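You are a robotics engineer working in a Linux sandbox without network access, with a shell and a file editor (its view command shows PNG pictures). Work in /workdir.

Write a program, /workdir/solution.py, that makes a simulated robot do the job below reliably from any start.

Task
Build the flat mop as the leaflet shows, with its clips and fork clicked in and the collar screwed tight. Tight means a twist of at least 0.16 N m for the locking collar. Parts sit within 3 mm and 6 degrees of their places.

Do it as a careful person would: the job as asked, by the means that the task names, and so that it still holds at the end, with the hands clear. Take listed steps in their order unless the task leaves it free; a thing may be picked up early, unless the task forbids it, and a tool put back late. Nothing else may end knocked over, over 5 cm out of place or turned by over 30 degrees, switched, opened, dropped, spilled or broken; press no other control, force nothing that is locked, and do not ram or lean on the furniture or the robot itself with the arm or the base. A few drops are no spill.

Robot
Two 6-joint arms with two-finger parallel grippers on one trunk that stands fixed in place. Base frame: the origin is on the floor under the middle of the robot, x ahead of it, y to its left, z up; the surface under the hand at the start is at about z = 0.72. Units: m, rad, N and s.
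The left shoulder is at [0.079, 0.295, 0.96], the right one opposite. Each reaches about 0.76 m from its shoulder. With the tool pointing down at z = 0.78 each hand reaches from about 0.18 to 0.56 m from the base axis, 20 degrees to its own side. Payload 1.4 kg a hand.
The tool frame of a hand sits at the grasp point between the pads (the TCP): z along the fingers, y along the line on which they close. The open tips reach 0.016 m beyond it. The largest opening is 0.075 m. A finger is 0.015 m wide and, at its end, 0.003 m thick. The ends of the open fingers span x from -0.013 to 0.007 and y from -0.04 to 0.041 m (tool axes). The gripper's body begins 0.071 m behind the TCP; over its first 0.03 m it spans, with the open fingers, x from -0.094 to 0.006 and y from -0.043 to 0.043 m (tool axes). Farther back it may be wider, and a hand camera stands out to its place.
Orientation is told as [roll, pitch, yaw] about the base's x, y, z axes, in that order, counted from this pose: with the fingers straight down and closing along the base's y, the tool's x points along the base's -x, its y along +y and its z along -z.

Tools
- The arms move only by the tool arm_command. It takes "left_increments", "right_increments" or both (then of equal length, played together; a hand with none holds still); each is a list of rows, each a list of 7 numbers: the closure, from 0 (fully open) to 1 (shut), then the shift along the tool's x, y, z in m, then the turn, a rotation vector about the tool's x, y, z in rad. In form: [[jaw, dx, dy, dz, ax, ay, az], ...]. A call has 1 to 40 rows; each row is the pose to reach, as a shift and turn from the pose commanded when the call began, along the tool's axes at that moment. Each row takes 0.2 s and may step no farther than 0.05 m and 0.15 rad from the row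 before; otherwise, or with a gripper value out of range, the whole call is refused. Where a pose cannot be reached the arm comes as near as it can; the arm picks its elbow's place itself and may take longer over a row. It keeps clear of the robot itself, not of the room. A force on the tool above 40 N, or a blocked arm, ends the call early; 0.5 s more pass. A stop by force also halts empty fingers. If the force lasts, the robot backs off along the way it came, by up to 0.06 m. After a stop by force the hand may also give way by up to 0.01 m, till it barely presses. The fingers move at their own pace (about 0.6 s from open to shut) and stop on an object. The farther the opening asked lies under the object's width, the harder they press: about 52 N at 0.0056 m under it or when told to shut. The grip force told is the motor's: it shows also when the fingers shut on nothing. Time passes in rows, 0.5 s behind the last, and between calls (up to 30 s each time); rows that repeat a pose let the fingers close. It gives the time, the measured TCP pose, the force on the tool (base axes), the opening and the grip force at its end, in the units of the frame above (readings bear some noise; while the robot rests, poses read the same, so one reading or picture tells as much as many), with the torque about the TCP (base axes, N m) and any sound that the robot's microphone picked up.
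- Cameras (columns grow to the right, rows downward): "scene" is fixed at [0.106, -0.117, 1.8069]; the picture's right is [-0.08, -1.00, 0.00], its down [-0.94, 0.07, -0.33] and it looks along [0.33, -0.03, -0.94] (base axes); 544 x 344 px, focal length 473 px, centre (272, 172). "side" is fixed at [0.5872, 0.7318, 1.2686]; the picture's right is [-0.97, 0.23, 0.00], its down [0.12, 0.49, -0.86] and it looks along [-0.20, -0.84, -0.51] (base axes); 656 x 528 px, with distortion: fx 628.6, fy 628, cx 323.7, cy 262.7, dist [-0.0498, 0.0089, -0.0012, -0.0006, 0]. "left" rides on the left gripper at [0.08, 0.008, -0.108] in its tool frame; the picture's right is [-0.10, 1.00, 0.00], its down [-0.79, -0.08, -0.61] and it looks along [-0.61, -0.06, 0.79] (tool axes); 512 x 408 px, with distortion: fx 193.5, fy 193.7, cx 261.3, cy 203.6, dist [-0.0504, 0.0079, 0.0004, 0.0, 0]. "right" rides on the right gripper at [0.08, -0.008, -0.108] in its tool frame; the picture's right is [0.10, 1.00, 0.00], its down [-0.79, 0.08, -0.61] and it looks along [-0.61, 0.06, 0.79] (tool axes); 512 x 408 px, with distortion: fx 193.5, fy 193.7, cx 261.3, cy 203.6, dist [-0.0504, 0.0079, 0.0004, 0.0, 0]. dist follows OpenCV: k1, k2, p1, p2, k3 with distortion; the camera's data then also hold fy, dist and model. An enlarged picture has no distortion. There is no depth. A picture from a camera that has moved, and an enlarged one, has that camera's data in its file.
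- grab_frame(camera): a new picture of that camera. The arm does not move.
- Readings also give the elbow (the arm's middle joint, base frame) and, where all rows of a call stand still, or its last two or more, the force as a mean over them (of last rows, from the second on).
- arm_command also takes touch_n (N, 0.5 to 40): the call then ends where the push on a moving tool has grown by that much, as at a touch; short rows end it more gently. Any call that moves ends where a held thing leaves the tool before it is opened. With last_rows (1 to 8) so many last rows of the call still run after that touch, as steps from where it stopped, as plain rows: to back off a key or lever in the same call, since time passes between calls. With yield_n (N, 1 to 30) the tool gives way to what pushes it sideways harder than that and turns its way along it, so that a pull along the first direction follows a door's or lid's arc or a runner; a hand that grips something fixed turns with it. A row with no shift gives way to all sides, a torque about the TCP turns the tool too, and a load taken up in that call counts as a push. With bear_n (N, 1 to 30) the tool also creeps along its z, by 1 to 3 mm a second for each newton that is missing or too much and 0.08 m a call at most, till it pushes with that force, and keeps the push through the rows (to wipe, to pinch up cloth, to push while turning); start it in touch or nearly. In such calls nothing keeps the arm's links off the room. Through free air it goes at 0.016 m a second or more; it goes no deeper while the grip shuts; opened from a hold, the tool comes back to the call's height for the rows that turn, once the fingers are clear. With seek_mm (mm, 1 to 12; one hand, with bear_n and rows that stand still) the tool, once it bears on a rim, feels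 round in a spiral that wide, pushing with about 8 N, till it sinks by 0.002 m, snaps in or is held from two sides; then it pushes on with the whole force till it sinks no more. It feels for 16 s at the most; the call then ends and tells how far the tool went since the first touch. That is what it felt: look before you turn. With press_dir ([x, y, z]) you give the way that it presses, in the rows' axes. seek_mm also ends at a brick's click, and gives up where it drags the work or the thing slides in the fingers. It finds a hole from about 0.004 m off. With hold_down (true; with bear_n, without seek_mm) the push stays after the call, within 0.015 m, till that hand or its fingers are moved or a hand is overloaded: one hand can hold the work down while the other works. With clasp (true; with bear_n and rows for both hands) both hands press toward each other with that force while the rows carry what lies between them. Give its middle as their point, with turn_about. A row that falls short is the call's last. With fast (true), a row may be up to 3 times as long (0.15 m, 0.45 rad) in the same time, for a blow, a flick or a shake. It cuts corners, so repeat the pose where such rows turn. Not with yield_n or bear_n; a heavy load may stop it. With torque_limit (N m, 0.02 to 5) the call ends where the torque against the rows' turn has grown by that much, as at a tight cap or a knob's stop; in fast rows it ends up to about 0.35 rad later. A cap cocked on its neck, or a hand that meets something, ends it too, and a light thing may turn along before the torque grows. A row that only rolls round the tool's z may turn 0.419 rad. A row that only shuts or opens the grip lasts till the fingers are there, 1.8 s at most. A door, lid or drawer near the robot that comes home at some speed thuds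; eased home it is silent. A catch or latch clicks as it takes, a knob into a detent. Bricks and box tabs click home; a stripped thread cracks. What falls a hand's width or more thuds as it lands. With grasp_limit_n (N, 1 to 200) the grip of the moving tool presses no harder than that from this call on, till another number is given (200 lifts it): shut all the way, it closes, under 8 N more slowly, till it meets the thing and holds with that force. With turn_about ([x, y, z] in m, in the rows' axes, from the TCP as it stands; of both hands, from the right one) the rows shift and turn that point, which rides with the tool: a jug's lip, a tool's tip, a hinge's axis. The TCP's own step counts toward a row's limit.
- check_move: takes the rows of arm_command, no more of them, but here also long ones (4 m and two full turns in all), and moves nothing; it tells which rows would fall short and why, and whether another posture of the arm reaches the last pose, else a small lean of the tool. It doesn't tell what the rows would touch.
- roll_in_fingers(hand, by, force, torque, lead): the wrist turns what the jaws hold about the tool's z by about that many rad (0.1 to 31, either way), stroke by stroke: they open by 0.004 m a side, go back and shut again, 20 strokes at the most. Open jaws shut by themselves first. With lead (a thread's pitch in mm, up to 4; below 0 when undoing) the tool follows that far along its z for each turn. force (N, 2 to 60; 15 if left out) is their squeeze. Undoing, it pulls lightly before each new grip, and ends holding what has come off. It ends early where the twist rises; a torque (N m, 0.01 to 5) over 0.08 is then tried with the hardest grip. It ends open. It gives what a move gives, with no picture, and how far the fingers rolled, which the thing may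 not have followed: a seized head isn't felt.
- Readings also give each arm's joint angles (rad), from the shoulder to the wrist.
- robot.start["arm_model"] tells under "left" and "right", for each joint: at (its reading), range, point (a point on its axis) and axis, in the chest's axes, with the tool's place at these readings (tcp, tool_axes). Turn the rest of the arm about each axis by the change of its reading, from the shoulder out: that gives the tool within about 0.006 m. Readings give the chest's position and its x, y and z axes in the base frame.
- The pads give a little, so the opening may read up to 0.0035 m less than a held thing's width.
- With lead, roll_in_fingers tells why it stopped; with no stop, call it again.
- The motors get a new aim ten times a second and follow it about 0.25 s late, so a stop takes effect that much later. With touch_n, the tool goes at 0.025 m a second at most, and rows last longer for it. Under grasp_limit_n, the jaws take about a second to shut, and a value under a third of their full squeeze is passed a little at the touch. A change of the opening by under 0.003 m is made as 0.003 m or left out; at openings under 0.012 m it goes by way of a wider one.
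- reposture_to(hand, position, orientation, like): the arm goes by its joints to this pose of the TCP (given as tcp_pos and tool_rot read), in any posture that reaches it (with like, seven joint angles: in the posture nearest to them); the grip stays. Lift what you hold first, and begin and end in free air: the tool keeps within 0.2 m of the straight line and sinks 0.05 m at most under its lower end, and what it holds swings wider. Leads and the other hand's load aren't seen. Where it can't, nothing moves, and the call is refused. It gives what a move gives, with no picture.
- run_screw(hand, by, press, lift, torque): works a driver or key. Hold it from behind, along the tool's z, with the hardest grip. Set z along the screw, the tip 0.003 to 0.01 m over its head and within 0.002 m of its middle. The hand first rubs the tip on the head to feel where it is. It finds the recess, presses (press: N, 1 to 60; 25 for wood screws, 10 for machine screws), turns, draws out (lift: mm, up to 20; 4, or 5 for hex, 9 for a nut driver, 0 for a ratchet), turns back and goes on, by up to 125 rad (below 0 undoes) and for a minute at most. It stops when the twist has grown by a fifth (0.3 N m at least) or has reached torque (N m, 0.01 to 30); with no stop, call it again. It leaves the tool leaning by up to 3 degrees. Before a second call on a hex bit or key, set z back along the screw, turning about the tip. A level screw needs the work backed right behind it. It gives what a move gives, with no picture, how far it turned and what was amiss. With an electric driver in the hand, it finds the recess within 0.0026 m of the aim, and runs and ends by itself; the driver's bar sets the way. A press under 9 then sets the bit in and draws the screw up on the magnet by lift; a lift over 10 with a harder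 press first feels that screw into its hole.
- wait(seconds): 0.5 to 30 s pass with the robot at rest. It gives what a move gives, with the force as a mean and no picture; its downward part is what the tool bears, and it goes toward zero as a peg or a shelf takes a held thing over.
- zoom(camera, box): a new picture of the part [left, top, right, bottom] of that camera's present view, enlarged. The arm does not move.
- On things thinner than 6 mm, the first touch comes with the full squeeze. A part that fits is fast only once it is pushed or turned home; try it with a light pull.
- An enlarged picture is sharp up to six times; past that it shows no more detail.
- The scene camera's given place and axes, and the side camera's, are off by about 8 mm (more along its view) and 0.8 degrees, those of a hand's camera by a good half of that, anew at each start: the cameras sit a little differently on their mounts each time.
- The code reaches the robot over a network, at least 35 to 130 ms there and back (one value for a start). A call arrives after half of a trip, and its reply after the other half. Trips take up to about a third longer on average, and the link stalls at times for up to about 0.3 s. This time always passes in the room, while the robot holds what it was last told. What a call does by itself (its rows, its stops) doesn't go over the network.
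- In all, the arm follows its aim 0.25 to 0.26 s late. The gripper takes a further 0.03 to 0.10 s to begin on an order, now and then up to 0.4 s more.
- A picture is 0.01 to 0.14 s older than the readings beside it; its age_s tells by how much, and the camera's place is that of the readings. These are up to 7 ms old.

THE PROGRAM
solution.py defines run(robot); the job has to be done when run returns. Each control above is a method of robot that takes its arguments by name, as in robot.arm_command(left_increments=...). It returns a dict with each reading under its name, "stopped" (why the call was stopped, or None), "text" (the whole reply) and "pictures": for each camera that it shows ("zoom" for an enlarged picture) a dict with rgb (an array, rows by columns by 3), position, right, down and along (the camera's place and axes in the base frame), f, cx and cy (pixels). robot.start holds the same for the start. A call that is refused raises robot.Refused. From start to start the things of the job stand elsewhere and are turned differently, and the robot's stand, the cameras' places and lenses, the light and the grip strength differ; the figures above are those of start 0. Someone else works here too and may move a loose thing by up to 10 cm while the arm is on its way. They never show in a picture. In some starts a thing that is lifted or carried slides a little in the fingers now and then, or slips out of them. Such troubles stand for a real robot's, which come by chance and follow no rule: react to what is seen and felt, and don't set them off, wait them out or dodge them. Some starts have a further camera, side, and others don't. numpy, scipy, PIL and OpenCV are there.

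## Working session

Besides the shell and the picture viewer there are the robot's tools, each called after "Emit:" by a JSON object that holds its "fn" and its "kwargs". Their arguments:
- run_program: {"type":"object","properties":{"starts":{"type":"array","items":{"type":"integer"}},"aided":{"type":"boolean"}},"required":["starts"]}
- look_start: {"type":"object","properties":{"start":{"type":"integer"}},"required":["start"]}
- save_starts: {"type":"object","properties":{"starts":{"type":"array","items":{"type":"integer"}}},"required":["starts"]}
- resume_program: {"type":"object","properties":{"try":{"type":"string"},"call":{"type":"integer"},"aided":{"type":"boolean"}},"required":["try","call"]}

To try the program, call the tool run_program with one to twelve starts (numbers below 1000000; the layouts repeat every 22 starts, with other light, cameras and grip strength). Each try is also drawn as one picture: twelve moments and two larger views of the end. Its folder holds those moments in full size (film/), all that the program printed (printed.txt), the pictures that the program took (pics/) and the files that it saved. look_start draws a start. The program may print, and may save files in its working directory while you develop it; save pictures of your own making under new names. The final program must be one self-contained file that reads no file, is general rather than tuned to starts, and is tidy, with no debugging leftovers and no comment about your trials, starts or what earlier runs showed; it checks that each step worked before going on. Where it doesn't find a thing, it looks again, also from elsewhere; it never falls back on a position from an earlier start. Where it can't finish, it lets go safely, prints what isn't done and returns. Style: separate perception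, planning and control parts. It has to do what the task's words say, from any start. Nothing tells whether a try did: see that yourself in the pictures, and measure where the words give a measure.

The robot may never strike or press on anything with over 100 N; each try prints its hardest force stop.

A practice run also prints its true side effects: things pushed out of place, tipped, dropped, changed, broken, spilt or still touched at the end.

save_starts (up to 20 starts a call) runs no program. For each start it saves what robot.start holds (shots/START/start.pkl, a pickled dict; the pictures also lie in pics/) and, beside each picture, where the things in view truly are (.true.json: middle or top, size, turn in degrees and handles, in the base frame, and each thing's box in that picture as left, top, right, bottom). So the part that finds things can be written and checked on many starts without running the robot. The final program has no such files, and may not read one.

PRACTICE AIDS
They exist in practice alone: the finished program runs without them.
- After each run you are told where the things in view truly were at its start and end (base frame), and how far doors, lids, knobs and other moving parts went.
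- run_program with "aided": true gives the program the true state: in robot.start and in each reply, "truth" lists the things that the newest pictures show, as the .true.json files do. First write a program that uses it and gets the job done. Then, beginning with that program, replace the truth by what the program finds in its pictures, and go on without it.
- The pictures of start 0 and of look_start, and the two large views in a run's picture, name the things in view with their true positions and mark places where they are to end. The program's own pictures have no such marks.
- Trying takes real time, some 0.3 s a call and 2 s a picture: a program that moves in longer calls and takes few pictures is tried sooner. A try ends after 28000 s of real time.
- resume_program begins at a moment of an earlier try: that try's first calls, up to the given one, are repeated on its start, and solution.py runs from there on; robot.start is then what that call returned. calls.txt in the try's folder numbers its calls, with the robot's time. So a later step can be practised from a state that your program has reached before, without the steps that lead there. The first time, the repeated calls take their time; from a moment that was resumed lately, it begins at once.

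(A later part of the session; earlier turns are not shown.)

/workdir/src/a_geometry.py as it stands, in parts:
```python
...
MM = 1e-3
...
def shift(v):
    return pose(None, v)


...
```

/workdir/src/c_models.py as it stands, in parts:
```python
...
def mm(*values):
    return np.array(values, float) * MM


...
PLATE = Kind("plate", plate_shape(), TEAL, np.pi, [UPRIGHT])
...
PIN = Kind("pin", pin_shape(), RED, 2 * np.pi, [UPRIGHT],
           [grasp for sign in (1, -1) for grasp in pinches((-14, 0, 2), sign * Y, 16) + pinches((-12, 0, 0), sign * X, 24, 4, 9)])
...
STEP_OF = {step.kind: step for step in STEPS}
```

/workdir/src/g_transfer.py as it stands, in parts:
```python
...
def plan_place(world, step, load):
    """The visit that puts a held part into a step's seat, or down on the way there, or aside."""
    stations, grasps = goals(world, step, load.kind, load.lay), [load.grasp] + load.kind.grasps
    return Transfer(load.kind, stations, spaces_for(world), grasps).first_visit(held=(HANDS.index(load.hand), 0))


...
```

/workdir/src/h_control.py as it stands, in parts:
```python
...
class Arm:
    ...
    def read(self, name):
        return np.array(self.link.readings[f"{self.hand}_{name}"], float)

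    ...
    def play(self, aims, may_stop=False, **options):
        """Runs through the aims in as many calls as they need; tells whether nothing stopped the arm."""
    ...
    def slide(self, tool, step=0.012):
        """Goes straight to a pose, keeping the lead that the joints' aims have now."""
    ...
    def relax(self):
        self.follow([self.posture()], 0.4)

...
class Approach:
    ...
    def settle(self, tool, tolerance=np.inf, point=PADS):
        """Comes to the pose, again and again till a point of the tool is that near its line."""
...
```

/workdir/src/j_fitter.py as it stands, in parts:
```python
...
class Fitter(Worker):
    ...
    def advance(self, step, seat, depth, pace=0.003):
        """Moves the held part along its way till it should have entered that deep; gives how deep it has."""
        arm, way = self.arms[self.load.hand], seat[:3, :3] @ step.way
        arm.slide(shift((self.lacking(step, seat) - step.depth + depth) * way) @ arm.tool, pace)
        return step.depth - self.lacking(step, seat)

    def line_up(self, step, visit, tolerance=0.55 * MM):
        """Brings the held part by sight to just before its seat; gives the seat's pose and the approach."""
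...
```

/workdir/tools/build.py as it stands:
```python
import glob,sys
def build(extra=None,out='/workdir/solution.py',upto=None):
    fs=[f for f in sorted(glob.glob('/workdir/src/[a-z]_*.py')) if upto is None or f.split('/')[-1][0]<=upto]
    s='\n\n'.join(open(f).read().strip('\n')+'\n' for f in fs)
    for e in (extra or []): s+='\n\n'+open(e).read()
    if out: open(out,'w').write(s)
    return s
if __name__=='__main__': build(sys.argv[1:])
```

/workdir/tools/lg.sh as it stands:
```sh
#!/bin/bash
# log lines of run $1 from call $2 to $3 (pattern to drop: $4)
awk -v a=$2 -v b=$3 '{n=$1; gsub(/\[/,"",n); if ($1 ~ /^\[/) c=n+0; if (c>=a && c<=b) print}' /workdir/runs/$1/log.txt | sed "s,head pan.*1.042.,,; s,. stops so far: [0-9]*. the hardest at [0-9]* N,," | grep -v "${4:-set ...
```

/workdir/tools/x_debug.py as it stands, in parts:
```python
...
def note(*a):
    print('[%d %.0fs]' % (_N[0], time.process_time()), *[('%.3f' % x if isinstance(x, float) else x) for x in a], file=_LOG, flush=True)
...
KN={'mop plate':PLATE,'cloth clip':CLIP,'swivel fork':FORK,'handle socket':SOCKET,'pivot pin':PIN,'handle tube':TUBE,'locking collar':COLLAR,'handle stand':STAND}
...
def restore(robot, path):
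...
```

```bash
cd /workdir && tools/lg.sh 027_start10 355 500 "PRINT\|search\|CHECKP\|cmd .*| $\|settle\|slid?\|found" 150 | head -64; tools/lg.sh 027_start8 506 518 "XX" 150;  tools/lg.sh 027_start8 127 150 "XX" 150 | grep "found clip"
```

```text
[355] cmd right 5 {} F [-1.1 -0.7 20.6] T [-0.1 -0.14 0.07] w 30.6 | heard: snap
[355] PRESS 22 [422.23 -158.3 769.63] [1.1 0.7 -20.6] ['snap']
[358] plate 0.79 0.91 n234 err [-9.5 1.7 0.6] true [0.435, -0.162, 0.729] yaw 30.0 tilt 0 yaw 29.5
[359] SEATED fork [-0.11 -0.89 0.12 -0.72 -0.04 -1.11] 0.802 err [-9.6 1.9 0.4] true [0.435, -0.162, 0.751] yaw 29.0 tilt 0
[359] plan r0,r0 cost 0.000 at [0.45 -0.32 0.78] spare 108
[363] thing 0.96 0.74 n166 socket err [-9.4 -0.9 -1.5] true [0.457, -0.32, 0.759] yaw 105.0 tilt 0 yaw 104.2
[367] pick miss [-1.5 -0.57 1.37]
[370] load 0.91 0.82 n140 [0.66 0.1 -0.92 0.25 0.16 -0.08] err [-10.2 -0.5 -0.1] true [0.455, -0.32, 0.78] yaw 105.0 tilt 1
[370] plan r0 cost 0.000 at [0.42 -0.16 0.8] spare 137
[373] load 0.95 0.95 n140 [0.64 0.06 -0.88 0.28 0.19 -0.13] err [-8.4 -0.8 -0.6] true [0.434, -0.158, 0.823] yaw 31.0 tilt 1
[374] plate 0.75 0.95 n301 err [-8.3 -0.1 -0.2] true [0.435, -0.162, 0.729] yaw 30.0 tilt 0 yaw 29.3
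[374] line 0 [0.47 3.33 6.82] [0.42 -0.15 -0.35]
[380] load 0.95 0.97 n140 [0.61 0.04 -0.85 0.26 0.2 -0.13] err [-8.1 -0.7 -1.2] true [0.435, -0.161, 0.817] yaw 31.0 tilt 1
[381] plate 0.77 0.96 n285 err [-8.5 -0.1 -0.3] true [0.435, -0.162, 0.729] yaw 30.0 tilt 0 yaw 29.2
[381] line 1 [0.62 0.5 0.36] [0.02 0.18 -0.18]
[386] load 0.93 0.97 n140 [0.6 0.05 -0.84 0.27 0.2 -0.13] err [-8.7 -0. -1.5] true [0.435, -0.162, 0.818] yaw 31.0 tilt 0
[387] plate 0.76 0.95 n289 err [-8.5 0. -0.3] true [0.435, -0.162, 0.729] yaw 30.0 tilt 0 yaw 29.2
[387] line 2 [-0.38 0.5 1.03] [0.21 -0.02 -0.13]
[388] IN socket entered 13.846 of 12.000 [0.8 -1. -1.2]
[390] LACK 0.000 -1.062 [0.6 0.3 -3.5]
[394] plate 0.73 0.94 n223 err [-8.9 -0.2 0.1] true [0.435, -0.162, 0.729] yaw 30.0 tilt 0 yaw 29.3
[395] SEATED socket [-0.22 0.67 -0.17 0.42 0.12 -0.01] 0.962 err [-8.8 -0.3 -0.6] true [0.435, -0.162, 0.783] yaw 30.0 tilt 0
[395] plan r41,r41 cost 4.120 at [0.68 -0.19 0.74] spare 20
[399] thing 0.98 0.97 n97 pin err [-4.2 -4.2 0.6] true [0.716, -0.194, 0.728] yaw 158.0 tilt 0 yaw -22.7
[404] pick miss [0.48 -0.73 0.4]
[407] load 0.85 0.85 n38 [-1.27 0.04 -0.37 -0.1 -0.03 -0.12] err [-2.5 -2.5 1.9] true [0.712, -0.197, 0.746] yaw 158.0 tilt 1
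[407] plan r41 cost 1.791 at [0.39 -0.18 0.77] spare 103
[410] load 0.88 0.88 n40 [-0.39 0.1 0.53 0.05 0.82 0.14] err [-8.5 2.8 0.4] true [0.377, -0.198, 0.76] yaw -151.0 tilt 2
[411] plate 0.70 0.91 n205 err [-9.4 2.2 -0.1] true [0.435, -0.162, 0.729] yaw 30.0 tilt 0 yaw 29.5
[411] line 0 [-6.79 -2.79 -1.69] [0.45 -0.27 0.23]
[413] load 0.83 0.87 n40 [-0.08 0.21 0.05 0.13 0.9 0.16] err [-8.8 2.3 0.1] true [0.382, -0.192, 0.762] yaw -150.0 tilt 1
[414] plate 0.65 0.87 n193 err [-9.7 2. -0.5] true [0.435, -0.162, 0.729] yaw 30.0 tilt 0 yaw 29.6
[414] line 1 [0.42 -0.28 0.57] [-0.17 -0.47 -0.]
[415] IN pin entered 1.534 of 12.000 [1.7 1.9 -0.3]
[417] hop [1.4 0.]
[420] IN pin entered 8.337 of 12.000 [5.5 2.2 -5.5]
[421] LACK -5.304 [0.1 1.4 -1.9]
[422] LACK -8.647 [2. 0.2 0.6] []
[426] plate 0.43 0.68 n159 err [-29.4 -11.7 0.7] true [0.473, -0.142, 0.729] yaw 30.0 tilt 0 yaw 29.3
[426] TROUBLE the plate is not where it was
[431] plate 0.65 0.76 n286 
[433] plate 0.73 0.88 n191 err [-8.1 0.3 1.3] true [0.473, -0.142, 0.729] yaw 30.0 tilt 0 yaw 29.6
[441] wall -0.747
[443] plate 0.74 0.90 n231 err [-9.4 1.3 1.2] true [0.473, -0.142, 0.729] yaw 30.0 tilt 0 yaw 29.5
[444] SEATED pin [-26.17 0.7 -0.82 -0.12 -0.26 -0.68] 0.617 err [23.7 19.1 7.9] true [0.431, -0.165, 0.755] yaw -151.0 tilt 15
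[449] plate 0.75 0.88 n164 err [-9.8 -0.9 0.1] true [0.473, -0.142, 0.729] yaw 30.0 tilt 0 yaw 29.3
[451] pushed [-0.76 -0.41 1.64] [0.9 1.3 -0.4]
[456] plate 0.77 0.88 n148 err [-9.4 1.8 0.3] true [0.473, -0.142, 0.729] yaw 30.0 tilt 0 yaw 29.5
[462] plate 0.74 0.84 n154 err [-8.4 -0.1 0.8] true [0.473, -0.142, 0.729] yaw 30.0 tilt 0 yaw 29.4
[463] SEATED pin [-29.37 0.81 0.19 14.42 -0.09 -0.63] 0.299 err [24.3 16.8 7.4] true [0.431, -0.164, 0.755] yaw -153.0 tilt 14
[465] plate 0.75 0.86 n205 err [-10. -0.8 1.1] true [0.473, -0.142, 0.729] yaw 30.0 tilt 0 yaw 29.4
[466] SEATED pin [-6.02 0.39 -1.01 21.64 0.12 0.12] 0.110 err [22.7 16.5 7.7] true [0.431, -0.164, 0.755] yaw -153.0 tilt 14
[469] plate 0.75 0.87 n203 err [-9.3 -0.1 0.8] true [0.473, -0.142, 0.729] yaw 30.0 tilt 0 yaw 29.3
[470] SEATED pin [-21.48 0.44 0.14 2.79 -0.01 -0.07] 0.375 err [23.9 16.7 7.6] true [0.431, -0.164, 0.755] yaw -153.0 tilt 14
[474] plate 0.72 0.85 n159 err [-9.8 -0.9 -0.1] true [0.473, -0.142, 0.729] yaw 30.0 tilt 0 yaw 29.3
[476] pushed [-8.07 -5.61 1.58] [0.9 0.8 -1.1]
[481] plate 0.77 0.80 n149 err [-9.2 2. 0.3] true [0.473, -0.142, 0.729] yaw 30.0 tilt 0 yaw 29.6
[489] plate 0.76 0.90 n149 err [-8.4 -0.5 0.6] true [0.473, -0.142, 0.729] yaw 30.0 tilt 0 yaw 29.3
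[490] SEATED pin [-29.38 0.38 0.49 3.6 -0.09 0.2] 0.329 err [24.3 17.5 7.3] true [0.431, -0.165, 0.755] yaw -151.0 tilt 15
[492] plate 0.72 0.86 n158 err [-8.7 1.6 0.1] true [0.473, -0.142, 0.729] yaw 30.0 tilt 0 yaw 29.4
[493] SEATED pin [-0.05 -0.09 -0.48 -3.4 -0.15 -0.36] 0.055 err [24.2 19.5 6.9] true [0.431, -0.165, 0.755] yaw -151.0 tilt 15
[495] plate 0.69 0.75 n193 err [-8.8 -2.1 0.5] true [0.473, -0.142, 0.729] yaw 30.0 tilt 0 yaw 29.5
[496] SEATED pin [-27.87 -0.02 0.01 -40.29 1.33 -0.07] 0.158 err [24. 15.9 7.2] true [0.431, -0.165, 0.755] yaw -151.0 tilt 15
[497] plate 0.70 0.81 n193 err [-8.9 -1.9 0.3] true [0.473, -0.142, 0.729] yaw 30.0 tilt 0 yaw 29.4
[506] thing 0.88 0.74 n151 collar err [-0.9 -0.8 1.4] true [0.443, -0.358, 0.783] yaw 99.0 tilt 0 yaw -87.5
[506] plan r-48,r-48 cost 3.009 at [0.44 -0.37 0.79] spare 116
[508] cmd right 1 {} F [1. -0.2 0.2] T [0. -0.01 -0.02] w 58.9 | 
[511] settle [-0.63 -0.09 -2.05]
[512] thing 0.94 0.87 n147 collar err [-1.7 0.7 0.4] true [0.443, -0.358, 0.783] yaw 99.0 tilt 0 yaw -90.7
[513] settle [-0.15 1.42 0.29]
[514] settle [-0.77 0.65 0.3]
[515] pick miss [2.68 -0.99 5.37]
[517] cmd right 1 {} F [0.1 0.2 -0.1] T [-0.03 0. 0.02] w 58.9 | 
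[518] PRINT Trouble: the fingers met something on the way to the collar.
[518] TROUBLE the fingers met something on the way to the collar
[518] CHECKPOINT trouble
[139] found clip 0.687 [0.35 0.18 0.73] err [3.4 5.2 -0.7] true [0.348, 0.174, 0.73] yaw 134.0 tilt 0
[139] found clip 0.577 [0.46 0.17 0.73] err [5.3 6. 1.5] true [0.45, 0.165, 0.73] yaw -40.0 tilt 0
```

```bash
cd /workdir && ls runs/027_start10/ck_* | tr '\n' ' '; grep -n "holding" runs/027_start10/log.txt | tail -2; cat > tools/x_pin.py <<'E'
@guarded
def run(robot):
    w = restore(robot, '/workdir/runs/027_start10/ck_407.pkl')
    step = STEP_OF[PIN]; visit = plan_place(w.world, step, w.load); arm = w.arms[visit.hand]
    def tr():
        d = {KN.get(t['name']): t for t in arm.link.readings.get('truth', [])}
        return ' '.join('%s %s t%s' % (k.name[:2], d[k]['centre'], d[k]['tilt']) for k in (PIN, PLATE) if k in d)
    for limit, offs in ((200, (0, 1, 2, -1, -2)), (5, (2, -2, 0))):
        arm.play([arm.aim] * 2, grasp_limit_n=limit)
        note('GRIP', arm.read('gripper_force'), arm.width * 1000)
        seat, approach = w.line_up(step, visit); start = arm.tool
        for dz in offs:
            approach.settle(shift(dz * MM * Z) @ start, 0.4 * MM)
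            s0 = arm.tool
            for depth in mm(6, 15):
                e = w.advance(step, seat, depth)
                note('EXP', limit, 'dz', dz, 'entered %.1f of %.0f' % (e * 1000, depth * 1000), 'off', (arm.tool - start)[:3, 3] @ seat[:3, :3] * 1000, 'F', arm.push @ seat[:3, :3], tr())
                if e < depth - 4.5 * MM: break
            arm.relax(); arm.slide(shift(-0.004 * approach.way) @ s0, 0.004)
            if limit < 100: seat, approach = w.line_up(step, visit); start = arm.tool
E
python tools/build.py tools/x_debug.py tools/x_pin.py
```

```text
runs/027_start10/ck_069.pkl runs/027_start10/ck_097.pkl runs/027_start10/ck_129.pkl runs/027_start10/ck_160.pkl runs/027_start10/ck_191.pkl runs/027_start10/ck_203.pkl runs/027_start10/ck_221.pkl runs/027_start10/ck_255.pkl runs/027_start10/ck_294.pkl runs/027_start10/ck_327.pkl runs/027_start10/ck_359.pkl runs/027_start10/ck_370.pkl runs/027_start10/ck_395.pkl runs/027_start10/ck_407.pkl runs/027_start10/ck_426.pkl runs/027_start10/ck_498.pkl runs/027_start10/ck_543.pkl runs/027_start10/ck_587.pkl runs/027_start10/ck_590.pkl runs/027_start10/ck_636.pkl runs/027_start10/ck_639.pkl runs/027_start10/ck_684.pkl runs/027_start10/ck_728.pkl runs/027_start10/ck_731.pkl runs/027_start10/ck_777.pkl runs/027_start10/ck_821.pkl runs/027_start10/ck_866.pkl runs/027_start10/ck_911.pkl 349:[370 54s] CHECKPOINT holding
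391:[407 56s] CHECKPOINT holding
```

Emit:
{"fn": "resume_program", "kwargs": {"try": "027_start10", "call": 407, "aided": true}}

```text
start 10: the program ran to its end; ended at 836 s after 56 calls; force stops 0; side effects: fm pin is still touched; picture: runs/028_start10/film.png
truly, at the start (base frame, m): mop plate middle [0.434, -0.162, 0.729], turned 30.0 degrees; handle socket middle [0.457, -0.32, 0.759], turned 105.0 degrees; pivot pin middle [0.716, -0.194, 0.728], turned 158.0 degrees; handle tube middle [0.549, -0.399, 0.834], turned -110.0 degrees; cloth clip middle [0.499, 0.085, 0.73], turned -88.0 degrees; cloth clip middle [0.441, 0.045, 0.73], turned -83.0 degrees; cloth clip middle [0.621, -0.092, 0.73], turned 168.0 degrees; cloth clip middle [0.72, 0.083, 0.73], turned 35.0 degrees; swivel fork middle [0.356, 0.121, 0.736], turned 83.0 degrees; locking collar middle [0.31, -0.406, 0.733], turned 99.0 degrees; handle stand middle [0.549, -0.399, 0.745], turned -110.0 degrees; brown card box lid flap middle [0.533, 0.275, 0.721], turned to 0.0 degrees (shut 90.0, open 0.0); brown card box right lid wing middle [0.432, 0.371, 0.721], turned to 0.0 degrees (shut 90.0, open 0.0)
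truly, at the end (base frame, m): mop plate middle [0.447, -0.157, 0.729], turned 30.0 degrees; handle socket middle [0.446, -0.157, 0.783], turned 30.0 degrees; pivot pin middle [0.393, -0.187, 0.762], turned -150.0 degrees; handle tube middle [0.549, -0.399, 0.834], turned -110.0 degrees; cloth clip middle [0.353, -0.184, 0.739], turned 82.0 degrees; cloth clip middle [0.54, -0.129, 0.739], turned 103.0 degrees; cloth clip middle [0.517, -0.09, 0.739], turned 70.0 degrees; cloth clip middle [0.376, -0.224, 0.739], turned -8.0 degrees; swivel fork middle [0.447, -0.157, 0.751], turned 29.0 degrees; locking collar middle [0.31, -0.406, 0.733], turned 99.0 degrees; handle stand middle [0.549, -0.399, 0.745], turned -110.0 degrees; brown card box right lid wing middle [0.432, 0.371, 0.721], turned to 0.0 degrees (shut 90.0, open 0.0); brown card box right back ear middle [0.422, 0.478, 0.721], turned to 0.0 degrees (shut 90.0, open 0.0); brown card box right side middle [0.422, 0.587, 0.721], turned to 0.0 degrees (shut 90.0, open 0.0); brown card box lid middle [0.533, 0.374, 0.721], turned to 0.0 degrees (shut 90.0, open 0.0); brown card box lid flap middle [0.533, 0.275, 0.721], turned to 0.0 degrees (shut 90.0, open 0.0)
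truly, parts that move: brown card box lid flap turns from 90 (shut) to 0 (open) degrees: 0 at the start, 0 to 0 on the way, 0 at the end; brown card box right lid wing turns from 90 (shut) to 0 (open) degrees: 0 at the start, 0 to 0 on the way, 0 at the end; brown card box right back ear turns from 90 (shut) to 0 (open) degrees: 0 at the start, 0 to 0 on the way, 0 at the end; brown card box right side turns from 90 (shut) to 0 (open) degrees: 0 at the start, 0 to 0 on the way, 0 at the end; brown card box lid turns from 90 (shut) to 0 (open) degrees: 0 at the start, 0 to 0 on the way, 0 at the end; brown card box left lid wing turns from 90 (shut) to 0 (open) degrees: 0 at the start, 0 to 0 on the way, 0 at the end; brown card box back wall turns from 90 (shut) to 0 (open) degrees: -0 at the start, -0 to -0 on the way, -0 at the end; brown card box left back ear turns from 90 (shut) to 0 (open) degrees: 0 at the start, 0 to 0 on the way, 0 at the end
ended: Trouble('the plate is not where it was')
```

```bash
cd /workdir; wc -l src/*.py; ls tools; grep "EXP\|GRIP\|line" runs/028_start10/log.txt | cut -c1-260 | head -60
```

```text
   204 src/a_geometry.py
    62 src/b_kinematics.py
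   296 src/c_models.py
   279 src/d_perception.py
    70 src/e_calibration.py
   143 src/e_search.py
   239 src/e_vision.py
   145 src/f_planning.py
   224 src/g_transfer.py
   163 src/h_control.py
   232 src/i_worker.py
   257 src/j_fitter.py
    87 src/k_screw.py
   126 src/l_main.py
  2527 total
D.py
S.py
build.py
dims.py
ed.py
kin.py
lab.py
lay.py
lg.sh
mk.sh
mont.py
p1.py
p2.py
pm.py
py
reach.py
show.py
tr.sh
x_collect.py
x_debug.py
x_exp.py
x_full.py
x_pin.py
[408 1s] GRIP 53.8 15.100
[412 5s] line 0 [-5.85 -2.67 -2.14] [-0.14 -0.62  0.39]
[417 5s] line 1 [-0.69 -0.42 -0.17] [ 0.24 -0.23  0.03]
[422 5s] EXP 200 dz 0 entered 2.2 of 6 off [ 6.9   0.09 -0.41] F [ 6.16  0.54 -3.9 ] pi [0.387, -0.19, 0.761] t1 pl [0.435, -0.162, 0.729] t0
[423 5s] EXP 200 dz 0 entered 15.3 of 15 off [20.02 -0.59 -0.1 ] F [ 4.82 -0.19 -4.1 ] pi [0.398, -0.184, 0.762] t2 pl [0.447, -0.157, 0.729] t0
[428 5s] EXP 200 dz 1 entered 5.5 of 6 off [10.18  0.17  0.08] F [-0.05 -0.08 -0.7 ] pi [0.389, -0.188, 0.762] t1 pl [0.447, -0.157, 0.729] t0
[429 5s] EXP 200 dz 1 entered 14.9 of 15 off [19.57  0.34 -0.18] F [ 1.29  1.46 -0.69] pi [0.398, -0.183, 0.762] t1 pl [0.447, -0.157, 0.729] t0
[436 5s] EXP 200 dz 2 entered 6.9 of 6 off [11.55 -0.4   2.47] F [ 1.44  0.11 -0.8 ] pi [0.391, -0.188, 0.764] t1 pl [0.447, -0.157, 0.729] t0
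[437 5s] EXP 200 dz 2 entered 14.1 of 15 off [18.73 -0.41  2.23] F [ 1.86  1.25 -0.7 ] pi [0.397, -0.184, 0.764] t1 pl [0.447, -0.157, 0.729] t0
[444 5s] EXP 200 dz -1 entered 5.6 of 6 off [10.3   1.25 -1.02] F [ 0.72  0.86 -0.6 ] pi [0.389, -0.187, 0.761] t1 pl [0.447, -0.157, 0.729] t0
[445 5s] EXP 200 dz -1 entered 14.5 of 15 off [19.18 -0.2  -1.37] F [ 2.85 -0.23 -3.3 ] pi [0.398, -0.184, 0.761] t1 pl [0.447, -0.157, 0.729] t0
[449 5s] EXP 200 dz -2 entered 6.0 of 6 off [10.65 -0.25 -2.99] F [ 2.04  0.57 -1.3 ] pi [0.39, -0.188, 0.759] t1 pl [0.447, -0.157, 0.729] t0
[450 5s] EXP 200 dz -2 entered 13.9 of 15 off [18.7   0.55 -3.91] F [ 1.45  1.94 -0.39] pi [0.397, -0.183, 0.758] t2 pl [0.447, -0.157, 0.729] t0
[453 5s] GRIP 9.2 15.800
[457 6s] line 0 [-19.15  -1.27  -0.54] [-0.32  0.18  0.33]
  File "solution.py", line 2665, in run
  File "solution.py", line 2700, in run
    seat, approach = w.line_up(step, visit); start = arm.tool
  File "solution.py", line 2124, in line_up
  File "solution.py", line 1236, in sight_plate
  File "solution.py", line 2607, in outer
  File "solution.py", line 1230, in fit_plate
```

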